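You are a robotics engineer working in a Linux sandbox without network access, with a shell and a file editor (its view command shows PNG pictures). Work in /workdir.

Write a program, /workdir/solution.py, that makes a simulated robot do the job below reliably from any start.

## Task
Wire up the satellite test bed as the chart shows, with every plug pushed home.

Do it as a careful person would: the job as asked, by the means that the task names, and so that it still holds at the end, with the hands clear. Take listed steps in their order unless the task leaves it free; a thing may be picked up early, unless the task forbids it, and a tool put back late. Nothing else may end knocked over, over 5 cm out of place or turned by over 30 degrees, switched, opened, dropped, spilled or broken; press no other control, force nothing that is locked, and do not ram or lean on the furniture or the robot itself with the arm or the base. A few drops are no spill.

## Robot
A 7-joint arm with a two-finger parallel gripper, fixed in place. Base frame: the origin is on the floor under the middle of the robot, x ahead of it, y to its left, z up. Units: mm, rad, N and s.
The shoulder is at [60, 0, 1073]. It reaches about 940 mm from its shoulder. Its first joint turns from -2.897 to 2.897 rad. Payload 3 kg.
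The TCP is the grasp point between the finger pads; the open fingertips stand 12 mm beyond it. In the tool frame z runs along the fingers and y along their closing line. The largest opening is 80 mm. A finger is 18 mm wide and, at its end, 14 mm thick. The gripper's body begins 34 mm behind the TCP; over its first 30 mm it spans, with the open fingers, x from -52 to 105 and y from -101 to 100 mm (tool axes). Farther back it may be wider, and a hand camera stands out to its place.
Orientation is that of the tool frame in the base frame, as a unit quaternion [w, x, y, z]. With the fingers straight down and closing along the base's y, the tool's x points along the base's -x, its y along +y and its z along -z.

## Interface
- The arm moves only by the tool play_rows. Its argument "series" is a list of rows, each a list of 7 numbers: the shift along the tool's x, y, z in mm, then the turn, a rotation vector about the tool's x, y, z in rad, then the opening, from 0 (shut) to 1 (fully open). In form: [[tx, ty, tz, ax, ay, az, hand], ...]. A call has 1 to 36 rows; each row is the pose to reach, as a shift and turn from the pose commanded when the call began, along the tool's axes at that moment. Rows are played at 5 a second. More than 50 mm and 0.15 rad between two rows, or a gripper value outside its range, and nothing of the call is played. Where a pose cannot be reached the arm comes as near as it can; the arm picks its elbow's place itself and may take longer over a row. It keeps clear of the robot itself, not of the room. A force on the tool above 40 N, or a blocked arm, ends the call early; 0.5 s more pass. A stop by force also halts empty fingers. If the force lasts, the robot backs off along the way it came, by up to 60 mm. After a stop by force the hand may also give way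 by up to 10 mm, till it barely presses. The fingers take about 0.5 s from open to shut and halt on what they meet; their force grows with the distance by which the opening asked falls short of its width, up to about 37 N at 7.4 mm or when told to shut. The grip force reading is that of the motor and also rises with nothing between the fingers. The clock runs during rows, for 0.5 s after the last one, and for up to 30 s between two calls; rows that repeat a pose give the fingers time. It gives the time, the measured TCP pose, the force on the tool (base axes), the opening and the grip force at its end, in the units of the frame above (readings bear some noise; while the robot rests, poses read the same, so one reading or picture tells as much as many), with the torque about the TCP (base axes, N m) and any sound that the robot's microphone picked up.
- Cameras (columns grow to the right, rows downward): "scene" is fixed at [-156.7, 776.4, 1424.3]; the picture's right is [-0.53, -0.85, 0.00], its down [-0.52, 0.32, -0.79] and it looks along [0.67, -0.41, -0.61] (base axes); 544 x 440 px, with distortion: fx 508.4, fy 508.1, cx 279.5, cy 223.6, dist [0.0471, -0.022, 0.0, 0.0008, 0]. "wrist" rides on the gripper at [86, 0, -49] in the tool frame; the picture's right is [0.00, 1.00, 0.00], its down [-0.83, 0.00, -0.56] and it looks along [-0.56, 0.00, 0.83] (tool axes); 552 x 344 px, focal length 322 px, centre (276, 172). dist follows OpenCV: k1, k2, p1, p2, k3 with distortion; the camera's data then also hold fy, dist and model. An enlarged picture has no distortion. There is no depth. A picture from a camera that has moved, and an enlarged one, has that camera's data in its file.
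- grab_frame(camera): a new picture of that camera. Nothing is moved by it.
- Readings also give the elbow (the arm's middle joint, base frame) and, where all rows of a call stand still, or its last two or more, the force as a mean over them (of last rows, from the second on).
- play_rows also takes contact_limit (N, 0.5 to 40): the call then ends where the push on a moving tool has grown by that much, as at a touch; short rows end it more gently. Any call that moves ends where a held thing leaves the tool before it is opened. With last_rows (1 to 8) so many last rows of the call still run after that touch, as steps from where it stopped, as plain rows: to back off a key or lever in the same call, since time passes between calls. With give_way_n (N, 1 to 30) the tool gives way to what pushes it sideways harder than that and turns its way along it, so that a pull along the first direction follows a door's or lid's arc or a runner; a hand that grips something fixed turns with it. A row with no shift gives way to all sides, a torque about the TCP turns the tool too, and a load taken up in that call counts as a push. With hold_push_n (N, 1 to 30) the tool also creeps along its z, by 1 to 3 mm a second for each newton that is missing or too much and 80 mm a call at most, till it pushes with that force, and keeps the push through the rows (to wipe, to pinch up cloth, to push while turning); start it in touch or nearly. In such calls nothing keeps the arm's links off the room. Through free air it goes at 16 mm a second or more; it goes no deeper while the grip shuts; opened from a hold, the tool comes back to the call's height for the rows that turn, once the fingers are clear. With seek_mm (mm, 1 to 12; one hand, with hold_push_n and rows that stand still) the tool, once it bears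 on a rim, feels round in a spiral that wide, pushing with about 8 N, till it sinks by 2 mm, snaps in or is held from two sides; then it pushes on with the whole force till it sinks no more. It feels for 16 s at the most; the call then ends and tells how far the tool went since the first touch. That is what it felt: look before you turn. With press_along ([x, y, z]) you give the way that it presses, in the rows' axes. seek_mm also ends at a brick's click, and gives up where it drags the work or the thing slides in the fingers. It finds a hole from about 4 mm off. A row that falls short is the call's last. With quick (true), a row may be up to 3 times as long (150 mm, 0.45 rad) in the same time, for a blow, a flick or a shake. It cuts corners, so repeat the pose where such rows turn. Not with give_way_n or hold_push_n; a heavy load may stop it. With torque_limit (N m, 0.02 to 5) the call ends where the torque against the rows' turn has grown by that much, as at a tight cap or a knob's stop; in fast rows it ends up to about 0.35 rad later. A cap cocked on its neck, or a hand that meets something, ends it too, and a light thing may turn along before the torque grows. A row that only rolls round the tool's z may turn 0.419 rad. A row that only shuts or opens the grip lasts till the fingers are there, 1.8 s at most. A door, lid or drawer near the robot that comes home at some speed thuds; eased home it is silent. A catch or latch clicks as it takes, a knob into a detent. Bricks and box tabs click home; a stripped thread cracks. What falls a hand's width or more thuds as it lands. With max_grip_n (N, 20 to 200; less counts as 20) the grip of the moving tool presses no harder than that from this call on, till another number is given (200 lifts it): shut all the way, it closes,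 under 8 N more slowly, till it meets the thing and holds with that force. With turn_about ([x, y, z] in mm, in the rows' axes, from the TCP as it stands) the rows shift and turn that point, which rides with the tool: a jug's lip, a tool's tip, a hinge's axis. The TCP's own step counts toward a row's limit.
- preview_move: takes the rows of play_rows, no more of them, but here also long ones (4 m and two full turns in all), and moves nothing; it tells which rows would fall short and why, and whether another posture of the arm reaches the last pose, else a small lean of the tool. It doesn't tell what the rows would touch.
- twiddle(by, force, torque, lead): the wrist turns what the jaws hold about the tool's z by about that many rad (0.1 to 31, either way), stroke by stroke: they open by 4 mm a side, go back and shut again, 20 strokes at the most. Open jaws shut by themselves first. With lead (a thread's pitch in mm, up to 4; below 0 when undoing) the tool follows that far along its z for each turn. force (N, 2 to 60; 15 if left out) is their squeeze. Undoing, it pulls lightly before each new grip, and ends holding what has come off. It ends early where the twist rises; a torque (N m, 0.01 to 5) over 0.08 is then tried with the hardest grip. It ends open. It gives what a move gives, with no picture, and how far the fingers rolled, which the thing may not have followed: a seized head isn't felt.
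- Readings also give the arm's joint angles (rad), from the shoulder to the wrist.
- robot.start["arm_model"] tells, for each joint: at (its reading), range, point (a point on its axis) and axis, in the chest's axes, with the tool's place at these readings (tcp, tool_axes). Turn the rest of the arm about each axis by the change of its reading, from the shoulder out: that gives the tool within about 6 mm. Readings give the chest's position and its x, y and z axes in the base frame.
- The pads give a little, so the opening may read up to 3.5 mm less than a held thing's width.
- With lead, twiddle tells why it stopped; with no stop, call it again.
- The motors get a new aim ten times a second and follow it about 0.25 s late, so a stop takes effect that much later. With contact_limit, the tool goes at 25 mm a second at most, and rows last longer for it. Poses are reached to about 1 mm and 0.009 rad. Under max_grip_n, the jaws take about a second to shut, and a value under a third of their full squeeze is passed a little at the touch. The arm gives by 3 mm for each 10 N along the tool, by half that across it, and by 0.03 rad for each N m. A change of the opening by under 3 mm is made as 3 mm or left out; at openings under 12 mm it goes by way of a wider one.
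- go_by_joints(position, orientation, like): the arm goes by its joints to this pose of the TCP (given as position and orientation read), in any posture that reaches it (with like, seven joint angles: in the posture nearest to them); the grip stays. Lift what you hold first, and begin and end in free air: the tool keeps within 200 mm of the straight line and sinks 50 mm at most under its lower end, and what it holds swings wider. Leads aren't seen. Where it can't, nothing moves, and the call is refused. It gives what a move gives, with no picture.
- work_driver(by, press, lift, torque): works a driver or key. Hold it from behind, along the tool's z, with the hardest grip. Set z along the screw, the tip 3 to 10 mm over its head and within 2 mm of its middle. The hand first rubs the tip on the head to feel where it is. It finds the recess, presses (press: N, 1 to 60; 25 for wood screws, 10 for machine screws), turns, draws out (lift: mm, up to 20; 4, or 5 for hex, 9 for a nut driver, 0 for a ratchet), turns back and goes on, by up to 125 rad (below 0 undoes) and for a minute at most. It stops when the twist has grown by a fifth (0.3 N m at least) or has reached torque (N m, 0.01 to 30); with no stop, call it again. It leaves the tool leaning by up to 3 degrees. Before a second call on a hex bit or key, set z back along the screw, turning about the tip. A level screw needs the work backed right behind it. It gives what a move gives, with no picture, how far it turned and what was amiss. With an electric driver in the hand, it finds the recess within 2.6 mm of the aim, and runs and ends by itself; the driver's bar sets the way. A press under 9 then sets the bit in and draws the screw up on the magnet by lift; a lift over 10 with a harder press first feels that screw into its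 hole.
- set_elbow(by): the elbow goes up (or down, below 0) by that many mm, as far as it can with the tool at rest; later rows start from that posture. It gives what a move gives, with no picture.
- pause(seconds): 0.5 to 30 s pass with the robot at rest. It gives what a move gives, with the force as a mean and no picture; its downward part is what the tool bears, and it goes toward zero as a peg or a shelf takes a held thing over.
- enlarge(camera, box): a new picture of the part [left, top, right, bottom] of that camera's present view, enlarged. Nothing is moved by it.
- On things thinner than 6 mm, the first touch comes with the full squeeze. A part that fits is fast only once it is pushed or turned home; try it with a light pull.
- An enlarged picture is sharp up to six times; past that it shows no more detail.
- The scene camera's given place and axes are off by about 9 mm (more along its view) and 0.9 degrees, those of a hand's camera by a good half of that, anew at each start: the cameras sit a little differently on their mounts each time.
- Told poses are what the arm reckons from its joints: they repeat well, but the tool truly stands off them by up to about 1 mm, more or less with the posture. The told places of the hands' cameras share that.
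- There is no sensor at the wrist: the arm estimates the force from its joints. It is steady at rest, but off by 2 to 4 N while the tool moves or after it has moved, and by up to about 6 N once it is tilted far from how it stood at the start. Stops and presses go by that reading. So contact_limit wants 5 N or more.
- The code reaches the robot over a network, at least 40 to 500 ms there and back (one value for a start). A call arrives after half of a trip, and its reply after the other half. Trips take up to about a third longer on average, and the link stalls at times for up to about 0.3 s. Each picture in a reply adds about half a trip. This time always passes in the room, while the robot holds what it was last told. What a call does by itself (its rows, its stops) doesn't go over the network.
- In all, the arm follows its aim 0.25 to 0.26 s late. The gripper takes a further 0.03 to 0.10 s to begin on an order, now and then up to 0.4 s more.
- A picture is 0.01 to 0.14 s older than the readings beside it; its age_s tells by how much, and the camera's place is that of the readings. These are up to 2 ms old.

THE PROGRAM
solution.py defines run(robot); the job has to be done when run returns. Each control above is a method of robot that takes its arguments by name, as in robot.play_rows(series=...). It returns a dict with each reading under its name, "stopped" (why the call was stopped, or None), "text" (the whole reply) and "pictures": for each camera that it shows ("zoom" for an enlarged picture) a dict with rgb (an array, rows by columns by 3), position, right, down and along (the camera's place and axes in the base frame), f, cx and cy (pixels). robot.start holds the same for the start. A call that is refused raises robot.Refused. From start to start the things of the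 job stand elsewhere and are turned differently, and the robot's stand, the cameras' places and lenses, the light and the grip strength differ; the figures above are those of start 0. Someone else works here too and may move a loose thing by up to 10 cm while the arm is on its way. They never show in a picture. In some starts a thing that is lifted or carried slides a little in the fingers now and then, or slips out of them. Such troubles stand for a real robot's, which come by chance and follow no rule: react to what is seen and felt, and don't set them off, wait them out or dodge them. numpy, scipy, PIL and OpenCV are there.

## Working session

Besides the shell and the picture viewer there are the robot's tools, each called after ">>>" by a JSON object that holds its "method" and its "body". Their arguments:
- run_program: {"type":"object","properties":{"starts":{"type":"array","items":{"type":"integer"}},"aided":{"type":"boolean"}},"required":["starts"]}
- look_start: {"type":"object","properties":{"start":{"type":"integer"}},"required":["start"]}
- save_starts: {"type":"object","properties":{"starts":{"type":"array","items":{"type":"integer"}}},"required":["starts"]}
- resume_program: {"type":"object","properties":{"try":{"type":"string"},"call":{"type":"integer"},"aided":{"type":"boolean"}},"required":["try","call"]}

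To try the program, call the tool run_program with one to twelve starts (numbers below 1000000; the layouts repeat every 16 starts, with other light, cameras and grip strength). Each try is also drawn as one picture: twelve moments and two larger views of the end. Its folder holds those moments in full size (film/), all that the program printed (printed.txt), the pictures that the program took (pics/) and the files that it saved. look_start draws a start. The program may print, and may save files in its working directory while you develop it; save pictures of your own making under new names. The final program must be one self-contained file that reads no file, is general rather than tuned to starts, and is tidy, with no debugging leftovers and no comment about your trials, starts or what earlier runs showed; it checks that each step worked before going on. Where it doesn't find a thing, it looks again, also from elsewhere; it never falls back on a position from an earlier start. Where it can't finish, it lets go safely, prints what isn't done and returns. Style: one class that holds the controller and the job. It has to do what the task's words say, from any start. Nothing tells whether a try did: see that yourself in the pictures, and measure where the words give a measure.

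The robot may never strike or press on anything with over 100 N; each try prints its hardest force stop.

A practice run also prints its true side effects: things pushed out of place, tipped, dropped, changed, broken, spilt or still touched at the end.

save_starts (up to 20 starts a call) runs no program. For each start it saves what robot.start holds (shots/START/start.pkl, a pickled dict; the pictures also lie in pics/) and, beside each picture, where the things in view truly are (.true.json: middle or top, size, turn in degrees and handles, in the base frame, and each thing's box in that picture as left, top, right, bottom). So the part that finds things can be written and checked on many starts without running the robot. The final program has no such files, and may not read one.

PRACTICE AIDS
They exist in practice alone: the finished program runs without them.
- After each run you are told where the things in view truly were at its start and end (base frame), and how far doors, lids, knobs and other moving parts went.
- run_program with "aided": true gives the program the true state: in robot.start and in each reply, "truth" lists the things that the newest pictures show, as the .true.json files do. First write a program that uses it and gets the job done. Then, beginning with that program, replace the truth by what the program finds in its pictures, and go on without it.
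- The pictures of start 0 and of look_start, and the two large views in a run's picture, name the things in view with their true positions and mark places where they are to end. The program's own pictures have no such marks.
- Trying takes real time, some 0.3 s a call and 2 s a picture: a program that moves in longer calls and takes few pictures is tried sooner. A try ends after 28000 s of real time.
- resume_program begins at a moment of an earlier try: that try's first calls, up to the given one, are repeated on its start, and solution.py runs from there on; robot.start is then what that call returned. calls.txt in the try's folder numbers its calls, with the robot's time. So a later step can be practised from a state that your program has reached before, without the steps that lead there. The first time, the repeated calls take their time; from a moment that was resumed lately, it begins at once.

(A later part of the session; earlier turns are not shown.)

```bash
cd /workdir && wc -l src/*.py && cat src/a_head.py src/d_plan.py
```

```text
  208 src/a_head.py
   53 src/b_chart.py
  194 src/c_leads.py
  229 src/d_plan.py
  157 src/f_ctrl.py
  384 src/g_job.py
 1225 total
"""Wire up the satellite test bed as its chart shows.

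The job is done in the bed's frame: its origin lies on the bench under the middle of the row of
sockets, x points into the boxes, y to the left and z up.  A plug's frame has its origin in the
middle of the coloured body and x toward the pin.  Units are mm, rad and N.
"""
import functools
import itertools
from types import SimpleNamespace as Record

import cv2
import numpy as np
from scipy import ndimage
from scipy.optimize import least_squares
from scipy.spatial.transform import Rotation

X, Y, Z = np.eye(3)

# The test bed's front panel, from left to right.
SOCKET_KINDS = "yellow yellow blue red red red red blue red blue red blue".split()
SOCKET_PITCH = [0, 75, 50, 50, 85, 50, 50, 85, 50, 50, 80, 50]
SOCKETS = np.outer(sum(SOCKET_PITCH) / 2 - np.cumsum(SOCKET_PITCH), Y) + 30 * Z
BOX_HEIGHT = 55.0
ROW_END = 365.0
GOLD_BOX_SPAN = 525.0

# The three kinds of lead: colour, the plug's width, its pin's length and the socket's hole.
KINDS = {
    "red": Record(hue=0, spread=22, saturation=0.40, width=14.0, pin=10.0, hole=(7.0, 7.0), flat=False),
    "blue": Record(hue=222, spread=25, saturation=0.36, width=24.0, pin=9.0, hole=(16.2, 6.4), flat=True),
    "yellow": Record(hue=48, spread=18, saturation=0.48, width=14.0, pin=14.0, hole=(5.0, 5.0), flat=False),
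}
BODY = 12.0  # from a plug's origin to either end of its body
BOOT = 20.0  # from there to the end of its boot
COLLAR = 17.8  # and to the front of its collar, where the pin begins
REST = 7.0  # half a plug's height
BOOT_RADIUS = 3.55
BOOT_FOOT = np.array([-12.7, 0.0, 4.1])  # where the boot's top is seen to meet the body
CABLE_LENGTH = 403.0

PUSH = 31.0  # N that drive a plug home
ARM_STIFFNESS = 3.0  # N for each mm that the arm is sent on against a stop


# ---------------------------------------------------------------- geometry

def attitude(yaw, pitch=0.0, roll=0.0):
    return Rotation.from_euler("ZYX", [yaw, pitch, roll]).as_matrix()


def facing(yaw, tilt=0.0):
    """The tool with its fingers down and its camera looking along yaw; tilt swings the fingers forward."""
    return attitude(yaw, -tilt) @ np.diag([-1.0, 1.0, -1.0])


def wrap(angle):
    return (angle + np.pi) % (2 * np.pi) - np.pi


def length(vectors):
    return np.linalg.norm(vectors, axis=-1)


def direction(yaw):
    return np.stack([np.cos(yaw), np.sin(yaw), np.zeros_like(yaw)], -1)


def grid(xs, ys, zs):
    return np.stack(np.meshgrid(xs, ys, zs, indexing="ij"), -1).astype(float)


def pairings(items):
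    """All ways to split the items into pairs."""
    if not items:
        yield []
    for k in range(1, len(items)):
        for rest in pairings(items[1:k] + items[k + 1:]):
            yield [(items[0], items[k])] + rest


# ---------------------------------------------------------------- pictures

def view_of(picture, mount=np.zeros(6), bed=np.zeros(4)):
    """A picture with its camera in the frame bed (x, y, z, yaw), set right by its mount (shift, turn)."""
    told = Rotation.from_matrix(np.column_stack([picture[k] for k in ("right", "down", "along")])).as_matrix()
    axes = attitude(bed[3])
    return Record(rgb=np.asarray(picture["rgb"]), size=np.array(np.shape(picture["rgb"])[1::-1]), f=picture["f"],
                  centre=np.array([picture["cx"], picture["cy"]]) - 0.5,
                  p=(picture["position"] + told @ mount[:3] - bed[:3]) @ axes,
                  R=axes.T @ told @ Rotation.from_rotvec(mount[3:]).as_matrix())


def project(view, points):
    seen = (points - view.p) @ view.R
    return view.centre + view.f * seen[..., :2] / np.maximum(seen[..., 2:], 1.0)


def sample(view, image, points, outside=0.0):
    """The values that a one-channel image of this view has at the given points."""
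    pixels = project(view, points)
    return ndimage.map_coordinates(image, [pixels[..., 1], pixels[..., 0]], output=np.float32, order=1, cval=outside)


def colour_cast(rgb):
    rgb = rgb.reshape(-1, 3) + 1.0
    return np.median(rgb / rgb.mean(1, keepdims=True), axis=0)


def to_hsv(rgb, cast):
    return cv2.split(cv2.cvtColor(cv2.GaussianBlur((rgb / cast).astype(np.float32), (0, 0), 0.6), cv2.COLOR_RGB2HSV))


def colour_mask(hsv, name, pale=0.0):
    """How surely each pixel has the colour of a kind of lead (0 to 1)."""
    (hue, saturation, value), kind = hsv, KINDS[name]
    return (np.clip((saturation * value - 14) / 12, 0, 1)
            * np.clip(0.5 + (kind.spread - abs((hue - kind.hue + 180) % 360 - 180)) / 10, 0, 1)
            * np.clip(0.5 + (saturation + pale - kind.saturation) / 0.2, 0, 1))


def with_masks(view, cast):
    """Add to a view of the bench where it shows each lead's colour, any of them, and black."""
    hsv = to_hsv(view.rgb, cast)
    rows, columns = np.indices(view.rgb.shape[:2])
    rays = np.dstack([columns - view.centre[0], rows - view.centre[1], np.full(rows.shape, view.f)]) @ view.R.T
    on_boxes = rays[..., 0] * view.p[2] > rays[..., 2] * (view.p[0] + 3)
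    view.masks = {name: colour_mask(hsv, name, -0.22 * on_boxes * (name == "yellow")) for name in KINDS}
    view.coloured = np.max(list(view.masks.values()), axis=0)
    bench = ndimage.median_filter(hsv[2][::16, ::16], 13)
    brightness = hsv[2] / (cv2.resize(bench, rows.shape[::-1]) + 1)
    view.black = np.clip((0.75 - brightness) / 0.3, 0, 1) * (1 - view.coloured)
    return view


# ---------------------------------------------------------------- the bed

def rough_bed(view):
    """The bed's frame, roughly, from its two gold boxes; None if the view doesn't show them."""
    hue, saturation, value = to_hsv(view.rgb, colour_cast(view.rgb))
    gold = ((hue > 30) & (hue < 58) & (saturation > 0.3) & (value > 40)).astype(np.uint8)
    gold = ndimage.binary_fill_holes(cv2.morphologyEx(gold, cv2.MORPH_CLOSE, np.ones((7, 7))))
    gold = cv2.morphologyEx(gold.astype(np.uint8), cv2.MORPH_OPEN, np.ones((9, 9)))
    count, _, stats, middles = cv2.connectedComponentsWithStats(gold)
    best, bed = 1800.0, None
    for pair in map(list, itertools.combinations(range(1, count), 2)):
        rays = np.c_[(middles[pair] - view.centre) / view.f, [1, 1]] @ view.R.T
        if rays[:, 2].max() > -0.1:
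            continue
        rays /= -rays[:, 2:]
        rays *= GOLD_BOX_SPAN / length(rays[0] - rays[1])
        areas = stats[pair, cv2.CC_STAT_AREA] * (rays @ view.R[:, 2] / view.f) ** 2
        middle = view.p + rays.mean(0)
        if best < areas.min() and areas.max() < 22000 and 400 < length(middle[:2]) < 1100 and 500 < middle[2] < 1000:
            inward = np.cross(Z, rays[0] - rays[1])
            inward *= np.sign(inward @ middle)
            yaw = np.arctan2(inward[1], inward[0])
            best, bed = areas.min(), np.r_[middle + attitude(yaw) @ [-20, 50, -30], yaw]
    return bed


def plate_template(kind):
    """A socket's dark hole in its light plate, at two pixels to the millimetre."""
    y, z = np.meshgrid(np.arange(-101.5, 102) / 8, np.arange(-61.5, 62) / 8)
    width, height = kind.hole
    hole = (abs(y) < width / 2) & (abs(z) < height / 2) if kind.flat else np.hypot(y, z) < width / 2
    plate = cv2.resize(1 - hole.astype(np.float32), None, fx=0.25, fy=0.25, interpolation=cv2.INTER_AREA)
    return cv2.GaussianBlur(plate, (0, 0), 1.2)


def find_sockets(view):
    """The numbers of the sockets that a view shows, and their pixels."""
    face = grid([0], np.arange(-480, 480, 0.5), np.arange(-60, 120, 0.5))[0].swapaxes(0, 1)
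    grey = sample(view, view.rgb.mean(2) + 1, face)
    scores = np.array([np.pad(cv2.matchTemplate(grey, plate_template(kind), cv2.TM_CCOEFF_NORMED), [[15], [25]])
                       for kind in KINDS.values()])
    best = scores.max(0) * (ndimage.minimum_filter(grey, (33, 53), mode="constant") > 0)
    holes, flat = [], []
    for i, j in np.argwhere((best == ndimage.maximum_filter(best, 40)) & (best > 0.8)):
        k = scores[:, i, j].argmax()
        across, upward = ((a - c) / (2 * (a - 2 * b + c)) for a, b, c in
                          (scores[k, i, j - 1:j + 2], scores[k, i - 1:i + 2, j]))
        holes.append(face[i, j] + (across * Y + upward * Z) / 2)
        flat.append(list(KINDS.values())[k].flat)
    if len(holes) < 3:
        return [], []
    holes = np.array(holes)
    alike = np.equal.outer(flat, [KINDS[name].flat for name in SOCKET_KINDS])
    scale, shift = grid(np.arange(0.75, 1.3, 0.01), np.arange(-120, 120, 2), [0]).reshape(-1, 3).T[:2]
    rows = shift[:, None] + np.outer(scale, SOCKETS[:, 1])
    misses = np.where(alike, abs(holes[:, 1, None] - rows[:, None]), 99.0)
    miss = misses[np.argmax(np.maximum(0, 1 - (misses.min(2) / 12) ** 2).sum(1) - abs(shift) / 400)]
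    matched = miss.min(1) < 10
    return miss.argmin(1)[matched], project(view, holes[matched])


def adjust_bed(sightings, mount, bed):
    """The camera's mount and the bed's frame that best explain the sightings, and the error left in pixels."""
    def misfit(x):
        errors = [project(view_of(picture, x[:6], x[6:]), SOCKETS[numbers]) - pixels
                  for picture, numbers, pixels in sightings]
        return np.r_[np.concatenate(errors).ravel(), x[:3] / 25, x[3:6] / 0.04]

    scale = [1, 1, 1, 0.01, 0.01, 0.01, 1, 1, 1, 0.01]
    fit = least_squares(misfit, np.r_[mount, bed], x_scale=scale)
    fit = least_squares(misfit, fit.x, x_scale=scale, loss="soft_l1", f_scale=0.3)
    return fit.x[:6], fit.x[6:], np.mean(abs(fit.fun[:-6]))


# ---------------------------------------------------------------- planning

def at_odds(plug, mate, links, filled):
    """Whether a plug is seated so that its mate isn't and can't get where the chart wants it."""
    return plug.socket is not None and mate.socket != (links[plug.socket] if links[plug.socket] in filled else None)


def pair_up(view, plugs, earlier, links):
    """Join plugs of one kind into leads by their cables and by how the leads lay before."""
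    traces = [trace(view, plug, plugs) for plug in plugs]
    filled = {plug.socket for plug in plugs}

    def traced(i, j):
        return min(traces[i][j], traces[j][i], key=lambda found: found[0])

    def misfit(i, j):
        a, b = plugs[i], plugs[j]
        shifts = [length([a.p - c.p, b.p - d.p]) for lead in earlier for c, d in itertools.permutations(lead.plugs)]
        moved = min((np.sum(8 * np.tanh(shift / 15) + shift / 40) for shift in shifts),
                    default=length(a.p - b.p) / 20 + 5 * length(a.R[:, 0] - b.R[:, 0]))
        return min(traced(i, j)[0], 25) + moved + 5 * (at_odds(a, b, links, filled) or at_odds(b, a, links, filled))

    pairs = min(pairings(list(range(len(plugs)))), key=lambda pairs: sum(misfit(*pair) for pair in pairs))
    leads = []
    for i, j in pairs:
        ends, cable = [plugs[i], plugs[j]], traced(i, j)[1]
        leads.append(Record(plugs=ends, cable=likely_cable(*ends) if cable is None else cable))
    return leads


def likely_cable(a, b):
    """Roughly the curve that the cable takes between two plugs."""
    t = np.linspace(0, 1, 70)[:, None]
    blend = t * t * (3 - 2 * t)
    chord = (1 - blend) * (a.p - BOOT * a.R[:, 0]) + blend * (b.p - BOOT * b.R[:, 0])
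    curves = chord - np.arange(0, 900, 20)[:, None, None] * t * (1 - t) * ((1 - t) * a.R[:, 0] + t * b.R[:, 0])
    return curves[abs(length(np.diff(curves, axis=1)).sum(1) - CABLE_LENGTH).argmin()]


def spine(plug):
    return plug.p + np.outer(np.linspace(-BOOT, COLLAR + 4, 8), plug.R[:, 0])


def finger_room(plug, points):
    """How far the nearest of the points is, seen from above, from where the fingers go to take the plug."""
    local = abs((points - plug.p) @ attitude(heading(plug)))[:, :2]
    return length(np.maximum(0, local - [11, KINDS[plug.name].width / 2 + 19])).min(initial=999.0)


def next_step(leads, links, setbacks):
    """The plug to put in next and its socket: the start of the order that buries the fewest plugs under cables."""
    plugs = [plug for lead in leads for plug in lead.plugs]
    now = tuple(plug.socket for plug in plugs)

    @functools.cache
    def course(first, sockets):
        ends = [plugs[first + i] if socket is None else seated_plug(socket) for i, socket in enumerate(sockets)]
        known = sockets == now[first:first + 2]
        return ends, known, leads[first // 2].cable if known else likely_cable(*ends)

    @functools.cache
    def fenced_in(k, first, sockets):
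        _, known, cable = course(first, sockets)
        return (not known and k // 2 != first // 2
                and cv2.pointPolygonTest(np.float32(cable[:, :2]), tuple(plugs[k].p[:2]), True) > -15)

    @functools.cache
    def hindrance(k, first, sockets):
        ends, known, cable = course(first, sockets)
        if k // 2 == first // 2:
            cable = cable[8:-8]
        cost = 2.2 * np.exp(-(finger_room(plugs[k], cable) / (6 if known else 22)) ** 2)
        for end in (end for end in ends if end is not plugs[k]):
            room = max(0, finger_room(plugs[k], spine(end)) - KINDS[end.name].width / 2 - 4)
            cost += (1.5 if end.socket is None else 4) * np.exp(-(room / (4 if known else 15)) ** 2)
        return cost

    @functools.cache
    def effort(k, socket, first, fences):
        plug, mate = plugs[k], plugs[k ^ 1]
        way = (length(plug.p - SOCKETS[socket]) / 250) ** 2 * (1 + 2 * fences)
        if not first:
            return way
        aside = abs(mate.p[1] - SOCKETS[socket, 1])
        dragged = max(0, length(mate.p - SOCKETS[socket]) - 280) / 60
        crossed = (mate.p - plug.p) @ (plug.R + mate.R)[:, 1] * (socket - links[socket]) < 0
        passed = (mate.p[1] - plug.p[1]) * (SOCKETS[socket, 1] - mate.p[1]) > 0
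        return way + dragged ** 2 + 4 * crossed + 2.5 * passed + aside / (300 if mate.p[0] > -85 else 1000)

    beam = {now: (0.0, ())}
    for _ in range(now.count(None)):
        following = {}
        for state, (spent, steps) in beam.items():
            for k in (k for k, socket in enumerate(state) if socket is None):
                first = state[k ^ 1] is None
                free = [s for s in links if SOCKET_KINDS[s] == plugs[k].name and not {s, links[s]} & set(state)]
                cost = spent + sum(hindrance(k, i, state[i:i + 2]) for i in range(0, len(state), 2))
                cost += 0 if steps else 0.7 * setbacks(plugs[k])
                fences = sum(fenced_in(k, i, state[i:i + 2]) for i in range(0, len(state), 2))
                for socket in free if first else [links[state[k ^ 1]]]:
                    after = state[:k] + (socket,) + state[k + 1:]
                    option = (cost + effort(k, socket, first, fences), steps + ((k, socket),))
                    following[after] = min(option, following.get(after, option))
        beam = dict(sorted(following.items(), key=lambda item: item[1])[:1500])
    k, socket = min(beam.values())[1][0]
    return plugs[k], socket


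@functools.cache
def hand_points(opening):
    """Points on the underside of the fingers, the hand and its camera, in the tool's frame."""
    fingers = [[x, side * (opening / 2 + y), z] for side in (-1, 1) for x in (-9, 0, 9)
               for y, z in [(0, 12), (7, 12), (14, 12), (18, 0), (22, -12), (26, -24)]]
    rest = [grid([-17, 17], np.linspace(-101, 101, 13), [-34]), grid([-52], [-12, 12], [-47]),
            grid([91], [-12, 0, 12], [-34])]
    return np.vstack([fingers] + [part.reshape(-1, 3) for part in rest])


def collides(points, plugs):
    """Whether any point is in the bench, in or behind the boxes, or in or under one of the plugs."""
    x, y, z = points.T
    if ((z < 0.5) | (abs(y) < ROW_END + 4) & ((x > -2.5) & (z < BOX_HEIGHT + 3) | (x > 60))).any():
        return True
    for plug in plugs:
        along, aside, up = ((points - plug.p) @ plug.R).T
        kind, tail = KINDS[plug.name], BOOT + (3 if plug.socket is None else 15)
        half = np.where((along < -BODY - 2) | (along > COLLAR + 2), kind.hole[0] / 2, kind.width / 2)
        if ((along > -tail) & (along < COLLAR + kind.pin + 3) & (abs(aside) < half + 3) & (up < REST + 2)).any():
            return True
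    return False


@functools.cache
def grip_styles(name):
    """Ways to take a plug, the plainest first.

    The fingers come down entry mm off their place on the plug's axis and slide there, which pushes a cable off the
    plug; with a raised floor they stay above cables on the bench.  A makeshift grip only serves to move the plug.
    """
    kind, styles = KINDS[name], []
    approaches = [(0, entry) for entry in (0, 12, -12, 22, -22, 34, -34, 46)]
    approaches += [(skew, 0) for skew in (0.3, -0.3, 0.6, -0.6, np.pi)]
    for tilt, along, floor, roll, play, (skew, entry) in itertools.product(
            (0, 0.1, 0.2, 0.28, 0.35), (0, 3, -3, 6, -8, 11), (1.2, 4.6), (0, 0.12, -0.12), (4, 2.5), approaches):
        makeshift = bool(skew or abs(along) > 6 or (roll if kind.flat else floor > 2 and (tilt > 0.1 or roll)))
        cost = (tilt + 0.06 * abs(along) + 0.6 * (floor > 2) + 4 * abs(roll) + min(abs(skew), 0.5) + 0.3 * (play < 4)
                + 0.6 * (entry > 0) + 0.9 * (entry < 0) + 0.015 * abs(entry) + 3 * makeshift)
        styles.append(Record(cost=cost, turn=attitude(skew, 0, roll) @ facing(0, tilt), tilt=tilt, along=along,
                             floor=floor, entry=entry, makeshift=makeshift,
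                             opening=kind.width * abs(np.cos(skew)) + 2 * BODY * abs(np.sin(skew)) + 2 * play))
    return sorted(styles, key=lambda style: style.cost)


def likeness(p, entry, tried):
    return sum(np.exp(-(length(entry - grip.entry) + length(p - grip.p)) / 15) for grip in tried)


def choose_grip(plug, socket, cables, others, reaches, tried):
    """The best way to take a plug among these cables and other plugs, unlike those tried on it; None if none."""
    def in_the_way(tcp, points, below=0):
        x, y, z = ((points - tcp) @ R).T
        return points[(abs(x) < 10.5) & (abs(y) < style.opening / 2 + 14.5) & (z < 12 + below)]

    best, limit = None, 12.0
    for style in grip_styles(plug.name):
        if style.cost >= limit:
            break
        R = (attitude(heading(plug)) if style.makeshift else plug.R) @ style.turn
        hand = hand_points(style.opening) @ R.T
        pinch = plug.p + style.along * plug.R[:, 0]
        depth = max(3.0, (pinch[2] + hand[:, 2].min() - style.floor) / R[2, 2])
        p = pinch - depth * R[:, 2]
        entry = p + style.entry * direction(heading(plug)) + bool(style.entry) * (4.6 - style.floor) * Z
        met = in_the_way(p, cables, below=3 * (style.floor < 2))
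        blocked = len(met)
        if style.entry:
            too_low, too_taut = met[:, 2] < 4.6, (met[:, 0] > -70) & (met[:, 2] > 20)
            blocked = len(in_the_way(entry, cables)) + np.sum(too_low | too_taut) / 3
        makeshift = style.makeshift or not reaches(SOCKETS[socket] - COLLAR * X + 6 * Z, facing(0, style.tilt))
        cost = (style.cost + len(met) / 100 + min(0.8 * blocked, 6.5) + blocked / 30 + 3 * (makeshift - style.makeshift)
                + max(0, depth - 10.5) + 2 * likeness(p, entry, tried) + sum(past.pull is None for past in tried))
        if cost < limit and reaches(p, R) and reaches(entry, R) and not collides(
                np.vstack([tcp + hand for tcp in np.linspace(p, entry, 4)]), others):
            best = Record(cost=cost, p=p, R=R, entry=entry, opening=style.opening, makeshift=makeshift, pull=None)
            limit = cost
    return best


def choose_tow(plug, cable, clutter, others, reaches, tried):
    """The best way to pinch a plug's own cable and draw the plug into the open; None if there is none."""
    if length(cable[0] - plug.p) > length(cable[-1] - plug.p):
        cable = cable[::-1]
    clutter, tows = np.vstack([clutter, cable[32:]]), []
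    for k, tilt, turn in itertools.product(range(3, 22), (0, 0.15, 0.3), (0, np.pi)):
        yaw = np.arctan2(*(cable[k - 2] - cable[k + 2])[1::-1])
        R = facing(yaw + turn, tilt)
        hand = hand_points(18) @ R.T
        p = np.r_[(cable[k] - R @ [6 * np.sign(tilt), 0, 12])[:2], 0.9 - hand[:, 2].min()]
        if not reaches(p, R):
            continue
        crowded = max(0, 8 - finger_room(new_plug(plug.name, cable[k], attitude(yaw)), clutter)) / 4
        for pull in np.outer([50, 70, 90, 110], direction(np.arctan2(*(cable[k] - plug.p)[1::-1]))):
            drawn = new_plug(plug.name, plug.p + pull, attitude(yaw))
            if drawn.p[0] > -215 and not collides(np.vstack([q + hand for q in np.linspace(p, p + pull, 12)]), others):
                ploughs = length((np.linspace(p, p + pull, 8)[:, None] - clutter)[..., :2]).min() < 18
                cost = (3.5 + 0.05 * k + tilt + crowded + length(pull) / 200 + 2 * likeness(p, p, tried)
                        + max(0, 12 - finger_room(drawn, clutter)) / 12 + 0.8 * ploughs)
                tows.append(Record(cost=cost, p=p, R=R, entry=p, opening=18, pull=pull))
    return min(tows, key=lambda tow: tow.cost, default=None)


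def choose_topple(plug, cables, others, reaches, tried):
    """The best way to push over a flat plug that stands on its side, with shut fingers; None if there is none."""
    pushes, across = [], direction(heading(plug) + np.pi / 2)
    for side, tilt, turn in itertools.product((1, -1), (0, 0.15, 0.3), np.arange(4) * np.pi / 2):
        R = facing(heading(plug) + turn, tilt)
        hand = hand_points(0) @ R.T
        over = np.r_[(plug.p - 12 * R[:, 2])[:2], plug.p[2] + 4 - hand[:, 2].min()]
        entry, p = over - 32 * side * across, over + 14 * side * across
        if reaches(entry, R) and reaches(p, R) and not collides(np.vstack([q + hand for q in np.linspace(entry, p, 6)]), others):
            crowded = np.sum(length((cables - plug.p - 20 * side * across)[:, :2]) < 14)
            cost = (1 + tilt + abs(np.sin(turn)) + side * np.sin(2 * lean(plug)) + min(crowded, 6) / 2
                    + 3 * likeness(p, entry, tried))
            pushes.append(Record(cost=cost, p=p, R=R, entry=entry, opening=0, pull=None))
    return min(pushes, key=lambda push: push.cost, default=None)


# ---------------------------------------------------------------- the robot
```

```bash
cd /workdir && cat src/f_ctrl.py src/g_job.py
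```

```text
class Wiring:
    """The controller and the job."""

    def __init__(self, robot):
        self.robot = robot
        self.shoulder = np.add(robot.start["chest position"], robot.start["arm_model"]["point"][1])
        self.reply = robot.start
        self.opening = min(80.0, robot.start["finger_gap"])
        self.bed = np.zeros(4)
        self.mount = np.zeros(6)
        self.cast = np.ones(3)
        self.links = {}
        self.leads = []
        self.seated = set()
        self.failed = []
        self.held = None
        self.aside = []
        camera = robot.start["pictures"]["wrist"]
        self.camera = {**camera, "position": (camera["position"] - self.p) @ self.R,
                       **{axis: camera[axis] @ self.R for axis in ("right", "down", "along")}}

    # ------------------------------------------------------------ moving

    @property
    def p(self):
        return (self.reply["position"] - self.bed[:3]) @ attitude(self.bed[3])

    @property
    def R(self):
        return attitude(-self.bed[3]) @ Rotation.from_quat(np.roll(self.reply["orientation"], -1)).as_matrix()

    @property
    def snapped(self):
        return "snap" in str(self.reply.get("heard"))

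    def from_shoulder(self, p):
        return p - (self.shoulder - self.bed[:3]) @ attitude(self.bed[3])

    def reaches(self, p, R):
        """Whether the arm gets to this pose with its elbow still bent and its last joint off its stops."""
        wrist = self.from_shoulder(p - 207 * R[:, 2])
        x, y, z = wrist @ R
        twist = wrap(np.arctan2(-R[1, 0], -R[0, 0]) - np.arctan2(wrist[1], wrist[0]))
        return 200 < np.hypot(z, np.hypot(x, y) - 88) < 704 and -1.8 < twist < 2.3

    def play(self, poses, guard=None):
        rows = [[*pose.tolist(), float(self.opening / 80)] for pose in poses]
        self.reply = self.robot.play_rows(series=rows, **({"contact_limit": guard} if guard else {}))
        return not self.reply["stopped"] and "out of reach" not in self.reply["text"]

    def move(self, p=None, R=None, opening=None, step=25.0, guard=None, rest=0):
        """Go straight to a pose, by step mm a row, and rest there for some rows; False if that was cut short."""
        p = self.p if p is None else p
        R = self.R if R is None else R
        self.opening = self.opening if opening is None else opening
        for _ in range(6):
            whole = np.r_[(p - self.p) @ self.R, Rotation.from_matrix(self.R.T @ R).as_rotvec()]
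            count = int(np.ceil(max(1, length(whole[:3]) / step, length(whole[3:]) / 0.13)))
            parts = np.minimum(1, np.arange(1, count + rest + 1) / count)[:36]
            free = self.play(np.outer(parts, whole), guard)
            if not free or parts[-1] == 1:
                return free
        return False

    def settle(self, target, R, point=np.zeros(3), within=(0.8, 0.8, 0.4)):
        """Nudge the tool until a point of it stands on the target."""
        for _ in range(6):
            error = target - self.p - self.R @ point
            if (abs(error) < within).all():
                return
            self.move(target - R @ point - 0.3 * error, R, step=5, rest=1)

    def unwind(self):
        """Bring the arm, high above the bench, into its plain posture with the elbow up."""
        yaw = self.bed[3]
        self.reply = self.robot.go_by_joints(
            position=(self.shoulder + 430 * direction(yaw) + 100 * Z).tolist(),
            orientation=np.roll(Rotation.from_matrix(facing(yaw)).as_quat(), 1).tolist(),
            like=[float(yaw), -0.3, 0.0, 2.2, 0.0, 1.2, 0.0])

    # ------------------------------------------------------------ looking

    @property
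    def lens(self):
        """The hand's camera in the tool's frame."""
        return view_of(self.camera, self.mount)

    @property
    def midline(self):
        """Where the camera sees the plane between the fingers, along the tool's y."""
        return np.median(self.aside) if self.aside else 0.0

    def aim(self, target, yaw, tilt, offset):
        """Bring the camera to target + offset (in the axes of yaw), or as near as the arm reaches."""
        R = facing(yaw, tilt)
        p = target + attitude(yaw) @ offset - R @ self.lens.p
        outward = self.from_shoulder(p) * [1, 1, 0]
        p = next((q for q in np.linspace(p, p - outward * (1 - 450 / length(outward)), 60) if self.reaches(q, R)), p)
        if self.move(p, R, rest=2) and abs(self.reply["joint angles"][2]) < 1.3:
            return
        self.withdraw()
        self.unwind()
        self.move(p, R, rest=2)
        if self.reply["stopped"]:
            raise RuntimeError("the arm was stopped on its way to a viewpoint")

    def picture(self, box):
        return self.robot.enlarge(camera="wrist", box=[float(edge) for edge in box])["pictures"]["zoom"]

    def studied(self, picture):
        return with_masks(view_of(picture, self.mount, self.bed), self.cast)

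    def close_view(self, target, zoom):
        """An enlarged view of what is round the target."""
        size = self.lens.size / zoom
        corner = np.clip(project(self.lens, (target - self.p) @ self.R) - size / 2, 0, self.lens.size - size)
        return self.studied(self.picture(np.r_[corner, corner + size].round()))

    def wide_picture(self):
        """The camera's whole view at twice its resolution."""
        half = self.lens.size / 2
        tiles = [[self.picture(np.r_[half * [i, j], half * [i + 1, j + 1]]) for i in range(2)] for j in range(2)]
        return {**tiles[0][0], "rgb": np.vstack([np.hstack([tile["rgb"] for tile in row]) for row in tiles])}

    # ------------------------------------------------------------ finding the bed and the chart

    def rough_beds(self):
        """Guesses at the bed's frame: from the scene camera, then from the hand's camera on a round."""
        yield rough_bed(view_of(self.robot.start["pictures"]["scene"]))
        for yaw in (0.4, 0.8, 1.2, 0.6, 0.0, -0.4, -0.8):
            self.bed = np.zeros(4)
            self.move(self.shoulder + 400 * direction(yaw) + 200 * Z, facing(yaw), rest=2)
            for camera in ("wrist", "scene"):
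                yield rough_bed(view_of(self.robot.grab_frame(camera=camera)["pictures"][camera]))

    def survey(self):
        """Find the bed's frame and the camera's true mount from views of the sockets from all round."""
        stations = [(0, 400, 0, 0.2), (230, 230, 0.5, 0.3), (200, 210, -0.3, 0.1), (50, 200, 0, -0.05),
                    (0, 200, 0, 0.45), (-200, 210, 0.3, 0.2), (-230, 230, -0.5, 0.3)]
        for bed in self.rough_beds():
            if bed is None:
                continue
            self.bed, self.mount, sightings = bed, np.zeros(6), []
            for left, distance, yaw, tilt in stations:
                self.aim(left * Y + 30 * Z, yaw, tilt, -distance * facing(0, tilt) @ self.lens.R[:, 2])
                picture = self.robot.grab_frame(camera="wrist")["pictures"]["wrist"]
                numbers, pixels = find_sockets(view_of(picture, self.mount, self.bed))
                if len(numbers) >= (3 if sightings else 7):
                    sightings.append((picture, numbers, pixels))
                    self.mount, self.bed, error = adjust_bed(sightings, self.mount, self.bed)
                if not sightings or error > 1:
                    break
            if len(sightings) >= 5 and error < 0.5:
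                self.cast = colour_cast(np.vstack([picture["rgb"][:120] for picture, _, _ in sightings]))
                return
        raise RuntimeError("the test bed wasn't found")

    def read_links(self):
        """Read the chart from one place after another until two readings agree."""
        readings = []
        for (tilt, back, height), left in itertools.product(((0.52, 270, 380), (0.6, 220, 330), (0.45, 320, 440)),
                                                            (40, -40, 160, -160)):
            self.aim(left * Y, 0, tilt, [-back, 0, height])
            links = read_chart(self.wide_picture()["rgb"], self.cast)
            if links and links in readings:
                self.links = dict(links + [link[::-1] for link in links])
                return
            readings.append(links)
        raise RuntimeError("the chart couldn't be read")

    # ------------------------------------------------------------ finding the leads

    def look_over(self):
        """Find all plugs, seated or lying, and which two belong to each lead."""
        stations = [(0, 620), (220, 520), (-220, 520), (0, 350), (300, 330), (-300, 330)]
        places = grid(np.arange(-340, 100, 2), np.arange(-620, 620, 2), [REST]).reshape(-1, 3)
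        places = places[(places[:, 0] < -6) | (abs(places[:, 1]) > ROW_END)]
        sighted, overview = [], None
        for left, height in stations:
            self.aim(left * Y, 0, -0.3, [-280, 0, height])
            view = self.studied(self.wide_picture())
            overview = overview or view
            plugs = [plug for plug in map(seated_plug, sorted(self.seated))
                     if cover(overview, overview.masks[plug.name], plug) > 0.25]
            clear = np.ones(len(places), bool)
            for plug in plugs:
                behind = view.p + (plug.p - view.p) * (view.p[2] - REST) / (view.p[2] - plug.p[2])
                clear &= length(places - behind) > KINDS[plug.name].width / 2 + 7
            sighted += [(score - 0.1 * sum(past.grip is None for past in self.tried_on(plug)), plug)
                        for name in KINDS for score, plug in find_plugs([view], name, places[clear])]
            sure = True
            for score, plug in sorted(sighted, key=lambda sighting: -sighting[0]):
                known = [other for other in plugs if other.name == plug.name]
                if len(known) < SOCKET_KINDS.count(plug.name) and all(length(plug.p - k.p) > 13 for k in known):
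                    plugs.append(plug)
                    sure = score > 1.15
            if sure and len(plugs) == len(SOCKETS):
                break
        if len(plugs) < len(SOCKETS):
            raise RuntimeError("not all plugs were found")
        self.seated = {plug.socket for plug in plugs} - {None}
        self.leads = [lead for name in KINDS for lead in pair_up(
            overview, [plug for plug in plugs if plug.name == name],
            [lead for lead in self.leads if lead.plugs[0].name == name], self.links)]

    def inspect(self, plug):
        """The exact pose of a plug and the cables round it, from three sides; None if it isn't there any more."""
        yaw, views = np.clip(heading(plug), -0.8, 0.8), []
        yaw -= np.copysign(0.5, yaw) * (len(self.tried_on(plug)) % 3)
        for tilt, offset in ((-0.08, [-75, 85, 165]), (-0.08, [-75, -85, 165]), (0.15, [-155, 0, 145])):
            self.aim(plug.p, yaw, tilt, offset)
            views.append(self.close_view(plug.p + 8 * Z, 1.4))
        near = plug.p + grid(np.arange(-20, 21, 2), np.arange(-20, 21, 2), np.arange(0, 33, 4)).reshape(-1, 3)
        rolls = (0, 0.8, -0.8, np.pi / 2) if KINDS[plug.name].flat else (0,)
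        fits = [max((fit_plug(views, new_plug(plug.name, found.p, attitude(heading(found), 0, roll), plug.socket))
                     for roll in rolls), key=lambda fit: fit[1])
                for score, found in find_plugs(views, plug.name, near) if score > 0.9]
        fits = [found for found, share in fits if share > 0.35]
        if not fits:
            return None, None
        found = min(fits, key=lambda found: length(found.p - plug.p))
        if abs(found.p[2] - REST) < 0.9 and found.R[2, 2] > np.cos(0.03):
            found.R = attitude(heading(found))
        return found, cable_points(views, found)

    def still_there(self, plug, grip):
        """Whether what is to be gripped, the plug or its cable, still lies where it was found."""
        view = self.close_view(grip.p, 1.4)
        if grip.pull is not None:
            across = np.r_[grip.p[:2], 3] + np.outer(np.linspace(-6, 6, 13), grip.R[:, 1])
            return sample(view, view.masks[plug.name], across).max() > 0.5
        return cover(view, view.coloured, plug) > 0.8 and cover(view, view.masks[plug.name], plug) > 0.4

    def lead_of(self, plug):
        return next(lead for lead in self.leads if any(end is plug for end in lead.plugs))

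    def others(self, plug):
        return [other for lead in self.leads for other in lead.plugs if other is not plug]

    def clutter(self, plug):
        """Points on all other plugs and on the cables of all other leads."""
        cables = [lead.cable for lead in self.leads if lead is not self.lead_of(plug)]
        return np.vstack(cables + [spine(other) for other in self.others(plug)])

    def tried_on(self, plug):
        return [attempt for attempt in self.failed if length(attempt.p - plug.p) < 15]

    # ------------------------------------------------------------ handling a plug

    def in_hand(self):
        return new_plug(self.held.name, self.p + self.R @ self.held.p, self.R @ self.held.R)

    def held_boot(self):
        plug = self.in_hand()
        return boot_place(self.close_view(plug.p - 0.7 * BODY * plug.R[:, 0], 4.3), plug)

    def gap_fits(self):
        return abs(self.reply["finger_gap"] + 1.0 - KINDS[self.held.name].width) < 0.9

    def withdraw(self):
        """Lift the empty hand slowly out of the leads' reach; slacken and shed a cable that catches on a finger."""
        for aside, tilt in ((0, 0), (0, 0.5), (35, 0.5), (-70, 0.5), (35, 0), (0, 0.6), (0, 0)):
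            self.move(self.p + self.R[:, 2] * max(0, 210 - self.p[2]) / self.R[2, 2], step=5, guard=8)
            if not self.reply["stopped"]:
                return
            x, y, z = self.p
            if z < 65:
                self.move(self.p + [-3, aside / 10, 0], opening=min(80, self.opening + 4), step=3, guard=10)
            elif x > -50:
                self.move(np.array([x - 50, y + aside, 90]), step=5, guard=12)
            else:
                self.move(np.array([min(x + 60, -55), y + aside, 85 + 30 * tilt]), facing(0, tilt), 50, step=5, guard=12)
        raise RuntimeError("the hand is caught in the leads")

    def let_go(self, opening):
        self.move(opening=min(80, max(self.reply["finger_gap"] + 8, opening)), rest=2)
        self.held = None
        self.withdraw()

    def close_on(self, plug, grip):
        """Go down to a grip and shut the fingers; False, with the hand lifted, if they got nothing."""
        entry, goal = np.array([grip.entry, grip.p]) - self.midline * grip.R[:, 1]
        self.move(entry - 65 * grip.R[:, 2] + 30 * Z, grip.R, grip.opening)
        self.move(entry - 65 * grip.R[:, 2], grip.R, step=20, rest=2)
        way = [entry + Z, goal + (entry[2] - goal[2]) * Z, goal] if length(entry - goal) else [goal + Z]
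        if not (self.still_there(plug, grip) and all(self.move(p, grip.R, step=5, guard=8) for p in way)):
            self.withdraw()
            return False
        self.settle(goal, grip.R)
        self.move(opening=0, rest=3)
        if self.reply["finger_gap"] < (5 if grip.pull is None else 0.5):
            self.let_go(grip.opening)
            return False
        return True

    def tow(self, plug, grip):
        """Draw a plug along the bench by its cable."""
        if self.close_on(plug, grip):
            self.move(self.p + 4 * Z + 0.1 * grip.pull, step=5, guard=8)
            self.move(self.p + 0.9 * grip.pull, step=5, guard=8)
            self.move(opening=grip.opening, rest=2)
            self.move(self.p + 10 * Z - 15 * grip.pull / length(grip.pull), step=5, guard=8)
            self.withdraw()

    def take(self, plug, grip, cables):
        """Grip a lying plug and draw its pin out from under any cable; False if the fingers didn't get it."""
        if not self.close_on(plug, grip):
            return False
        centre, axis = (plug.p - self.p) @ self.R, plug.R[:, 0] @ self.R
        self.held = Record(name=plug.name, p=np.array([centre[0], self.midline, centre[2]]),
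                           R=facing(0, np.arctan2(axis[2], -axis[0])).T, height=self.p[2] + REST - max(REST, plug.p[2]))
        self.held.sound = self.gap_fits() and not grip.makeshift
        boot = self.held_boot() if self.held.sound else None
        self.held.seen = boot is not None
        self.held.boot = np.clip(boot, BOOT_FOOT - 0.8, BOOT_FOOT + 0.8) if self.held.seen else BOOT_FOOT
        if self.held.seen:
            self.aside.append(self.held.p[1] + boot[1])
            self.held.p[1] = self.midline
        along, aside, up = ((cables - plug.p) @ plug.R).T
        tip = COLLAR + KINDS[plug.name].pin
        pushed_forward = (grip.p - grip.entry) @ plug.R[:, 0] > 5
        if ((abs(aside) < 8) & (up > 0) & (along < tip + 3) & (along > (-BOOT if pushed_forward else 5))).any():
            self.move(self.p + 3 * Z - (tip - 4) * direction(heading(plug)), step=5, guard=8)
        return True

    def carry(self, p, R):
        """Take the held plug to above this pose of the tool, clear of the seated plugs; False if the lead snags."""
        start, end = (np.r_[min(q[0], -70), q[1], 70] for q in (self.p, p))
        return (self.move(np.r_[self.p[:2], 45], step=5, guard=10) and self.move(start, step=5, guard=10)
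                and self.move(end, R, step=20, guard=10))

    def holds_well(self):
        """Whether the plug sits in the fingers as when it was taken; a slide along its own axis is allowed for."""
        if not self.gap_fits():
            return False
        boot = self.held_boot()
        if boot is None:
            return not self.held.seen
        forward, _, up = boot - self.held.boot
        if abs(up) > 1.2 or not -7 < self.held.p @ self.held.R[:, 0] + forward < 8:
            return False
        if abs(forward) > 0.8:
            self.held.p += forward * self.held.R[:, 0]
        return True

    def put_down(self, plug):
        """Lay the held plug on a free part of the bench, well off the boxes and pointing roughly at them."""
        held, others, clutter = self.in_hand(), self.others(plug), self.clutter(plug)
        mate = next(end for end in self.lead_of(plug).plugs if end is not plug)
        opening = KINDS[plug.name].width + 20
        hand = hand_points(opening) @ self.R.T
        height = max(self.held.height + 0.5, 1.5 - hand[:, 2].min())
        options = []
        for x, aside, swing in itertools.product(range(-190, -70, 12), range(-144, 145, 12), (0, 0.4, -0.4, 1.2, -1.2, 2, -2)):
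            yaw = np.clip(heading(held), -0.7, 0.7) + swing
            laid = new_plug(plug.name, np.array([x, held.p[1] + aside, REST]), attitude(yaw))
            cost = (max(0, 20 - finger_room(laid, clutter)) / 4 + length(laid.p - held.p) / 100 + 2 * abs(swing)
                    + abs(yaw) * max(0, x + 130) / 20 + max(0, length(laid.p - mate.p) - 280) / 10
                    + max(0, abs(laid.p[1]) - 400) / 10)
            turn = attitude(yaw - heading(held))
            options.append((cost, np.r_[(laid.p + turn @ (self.p - held.p))[:2], height], turn))
        p, turn = next(((p, turn) for _, p, turn in sorted(options, key=lambda option: option[0])
                        if self.reaches(p, turn @ self.R) and not collides(p + hand @ turn.T, others)),
                       (np.r_[self.p[:2], height], np.eye(3)))
        if self.reply["finger_gap"] > 2:
            self.carry(p, turn @ self.R)
            self.move(np.r_[self.p[:2], height], step=5, guard=7)
        plug.p = self.in_hand().p
        self.let_go(opening)

    def drive_home(self, unloaded):
        """Push toward the boxes in stages until a plug snaps home or is stuck, then ease off; True on a snap.

        The arm sags as it pushes, so each stage rises a little; it also yields to sideways forces.
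        """
        def load():
            return (self.reply["ft_force"] - unloaded) @ attitude(self.bed[3])

        start, stalls, snapped = self.p, 0, self.snapped
        while not (snapped and -load()[0] > 0.6 * PUSH) and stalls < 3 and self.p[0] - start[0] < 16:
            before, (back, aside, up) = self.p, load()
            more = np.clip(((0.85 if snapped else 1) * PUSH + back) / ARM_STIFFNESS, -2, 8)
            shift = np.array([more, 0.15 * aside, 0.15 * up + 0.22 * more])
            if stalls and not snapped:
                turns = np.arange(1, 13) * np.pi / 3
                wiggle = shift + 1.5 * np.c_[0 * turns, np.cos(turns), np.sin(turns)]
                self.play(np.c_[np.vstack([wiggle, [shift] * 3]) @ self.R, np.zeros((15, 3))])
            else:
                self.move(self.p + shift, step=1.5, rest=2)
            stalls += self.p[0] - before[0] < 0.5
            snapped = snapped or self.snapped
        self.move(self.p + min(0, load()[0] + 2) / ARM_STIFFNESS * np.array([0.9, 0, 0.25]), step=3)
        return snapped or self.snapped

    def insert(self, socket):
        """Push the held plug into a socket; False if it couldn't be brought into the hole."""
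        pin, R = KINDS[self.held.name].pin, self.held.R.T

        def short():
            return -COLLAR - self.in_hand().p[0]

        for left, up in ((0, 0), (0, 1.3), (0, -1.3), (1.5, 0), (-1.5, 0)):
            if not self.holds_well():
                break
            tip = self.held.p + (COLLAR + pin) * self.held.R[:, 0]
            before = SOCKETS[socket] + [-4, left, up]
            if self.p[2] > 50 and not self.move(before - R @ tip - 8 * X, R, step=5, guard=10):
                break
            self.move(before - R @ tip, R, step=4, guard=8)
            self.settle(before, R, tip, (1.5, 0.45, 0.45))
            unloaded = np.array(self.reply["ft_force"])
            self.move(self.p + (short() - 5) * X, step=1.2, guard=7)
            if short() < 12 and (self.drive_home(unloaded) or self.holds_well() and short() < pin - 3):
                return True
            self.move(self.p - (pin + 5 - short()) * X, step=2)
        self.move(self.p - 15 * X, step=5)
        return False

    def stands_out(self, socket):
        """By how much the plug in a socket is short of home, from two views of its boot; nan if there is none."""
        plug, rays = seated_plug(socket), []
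        for tilt, offset in ((0.3, [-150, 0, 115]), (-0.1, [-50, 0, 165])):
            self.aim(plug.p, 0, tilt, offset)
            view = self.close_view(plug.p, 3)
            foot = black_edge(view, plug, BOOT_RADIUS * Z - 4 * X, -X, Y, 26)
            ahead, _, down = plug.p + foot - view.p
            rays.append((-BODY - foot[0], ahead / down))
        (far, shallow), (near, steep) = rays
        return (near * shallow - far * steep) / (shallow - steep)

    def press_home(self, socket, out):
        """Push a plug on by its rear face, with the fingers astride its boot; by how much it then feels short."""
        rear, edge = SOCKETS[socket] - (COLLAR + BODY + out + 3) * X - 3 * Z, [-9, self.midline, 12]
        R = facing(0, next((tilt for tilt in (0, 0.1, 0.2) if self.reaches(rear + 15 * X, facing(0, tilt))), 0.3))
        p, short = rear - R @ edge, np.nan
        self.move(p + 65 * Z, R, opening=20)
        if self.move(p, R, step=5, guard=8):
            self.settle(p, R)
            self.move(opening=9, rest=3)
            unloaded = np.array(self.reply["ft_force"])
            self.move(self.p + 4 * X, step=1.5)
            self.drive_home(unloaded)
            short = -COLLAR - BODY - (self.p + self.R @ edge)[0]
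            self.move(self.p - 3 * X, opening=20, rest=2)
        self.withdraw()
        return short

    def secure(self, socket):
        """See that the plug in a socket is home, and press it on if it isn't."""
        self.seated.add(socket)
        for _ in range(3):
            out = self.stands_out(socket)
            if -2.5 < out < 0.7:
                return True
            short = self.press_home(socket, out if 0 < out < 12 else 8)
            if short < -3:
                self.seated.discard(socket)
                return False
            if short < 1:
                return True
        return False

    def connect(self, plug, socket):
        """One attempt at bringing a lying plug into its socket, or at least into the open."""
        exact, cables = self.inspect(plug)
        if exact and socket_holding(exact) is not None:
            self.secure(socket_holding(exact))
            return
        setting = self.others(plug), self.reaches, [past.grip for past in self.tried_on(plug) if past.grip]
        hold = tow = topple = None
        if exact:
            hold = choose_grip(exact, socket, cables, *setting)
        if exact and abs(lean(exact)) > 0.8:
            topple = choose_topple(exact, cables, *setting)
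        if exact or self.tried_on(plug):
            tow = choose_tow(exact or plug, self.lead_of(plug).cable, self.clutter(plug), *setting)
        grip = min(filter(None, (hold, tow, topple)), key=lambda option: option.cost, default=None)
        self.failed.append(Record(p=plug.p, grip=grip))
        if grip is None:
            return
        if grip is tow:
            self.tow(exact or plug, grip)
        elif grip is topple:
            self.close_on(exact, grip)
        elif self.take(exact, grip, cables):
            R = self.held.R.T
            if self.held.sound and self.carry(SOCKETS[socket] - R @ self.held.p, R) and self.insert(socket):
                self.let_go(KINDS[plug.name].width + 8)
                self.failed.pop()
                plug.p = seated_plug(socket).p
                self.secure(socket)
            else:
                self.put_down(plug)

    def unplug(self, plug):
        """Pull a plug out of its socket and lay it down."""
        exact, cables = self.inspect(plug)
        grip = exact and choose_grip(plug, plug.socket, cables, self.others(plug), self.reaches, [])
        if grip and self.take(plug, grip, cables):
            if self.move(self.p - 25 * X, step=2):
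                self.seated.discard(plug.socket)
                self.put_down(plug)
            else:
                self.let_go(grip.opening)

    # ------------------------------------------------------------ the job

    def wire(self):
        self.survey()
        self.read_links()
        for _ in range(50):
            self.look_over()
            miswired = [plug for lead in self.leads for plug, mate in itertools.permutations(lead.plugs)
                        if at_odds(plug, mate, self.links, self.seated)]
            if miswired:
                self.unplug(miswired[0])
            elif len(self.seated) < len(SOCKETS):
                self.connect(*next_step(self.leads, self.links, lambda plug: len(self.tried_on(plug))))
            else:
                loose = [socket + 1 for socket in range(len(SOCKETS)) if not self.secure(socket)]
                if not loose:
                    return
                if len(self.seated) == len(SOCKETS):
                    raise RuntimeError(f"the plugs in sockets {loose} may not be home")
        raise RuntimeError("too many attempts failed")

    def work(self):
        try:
            self.wire()
            print("The test bed is wired as the chart shows, with every plug home.")
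        except (RuntimeError, self.robot.Refused) as trouble:
            empty = [socket + 1 for socket in range(len(SOCKETS)) if socket not in self.seated]
            print(f"Not finished: {trouble}. Sockets without a plug, counted from the left: {empty}.")
            if self.held:
                self.move(np.r_[self.p[:2], self.held.height], step=5, guard=7)
                self.move(opening=self.reply["finger_gap"] + 8, rest=2)
        self.move(self.p + 80 * Z, step=5, guard=10)


def run(robot):
    Wiring(robot).work()
```

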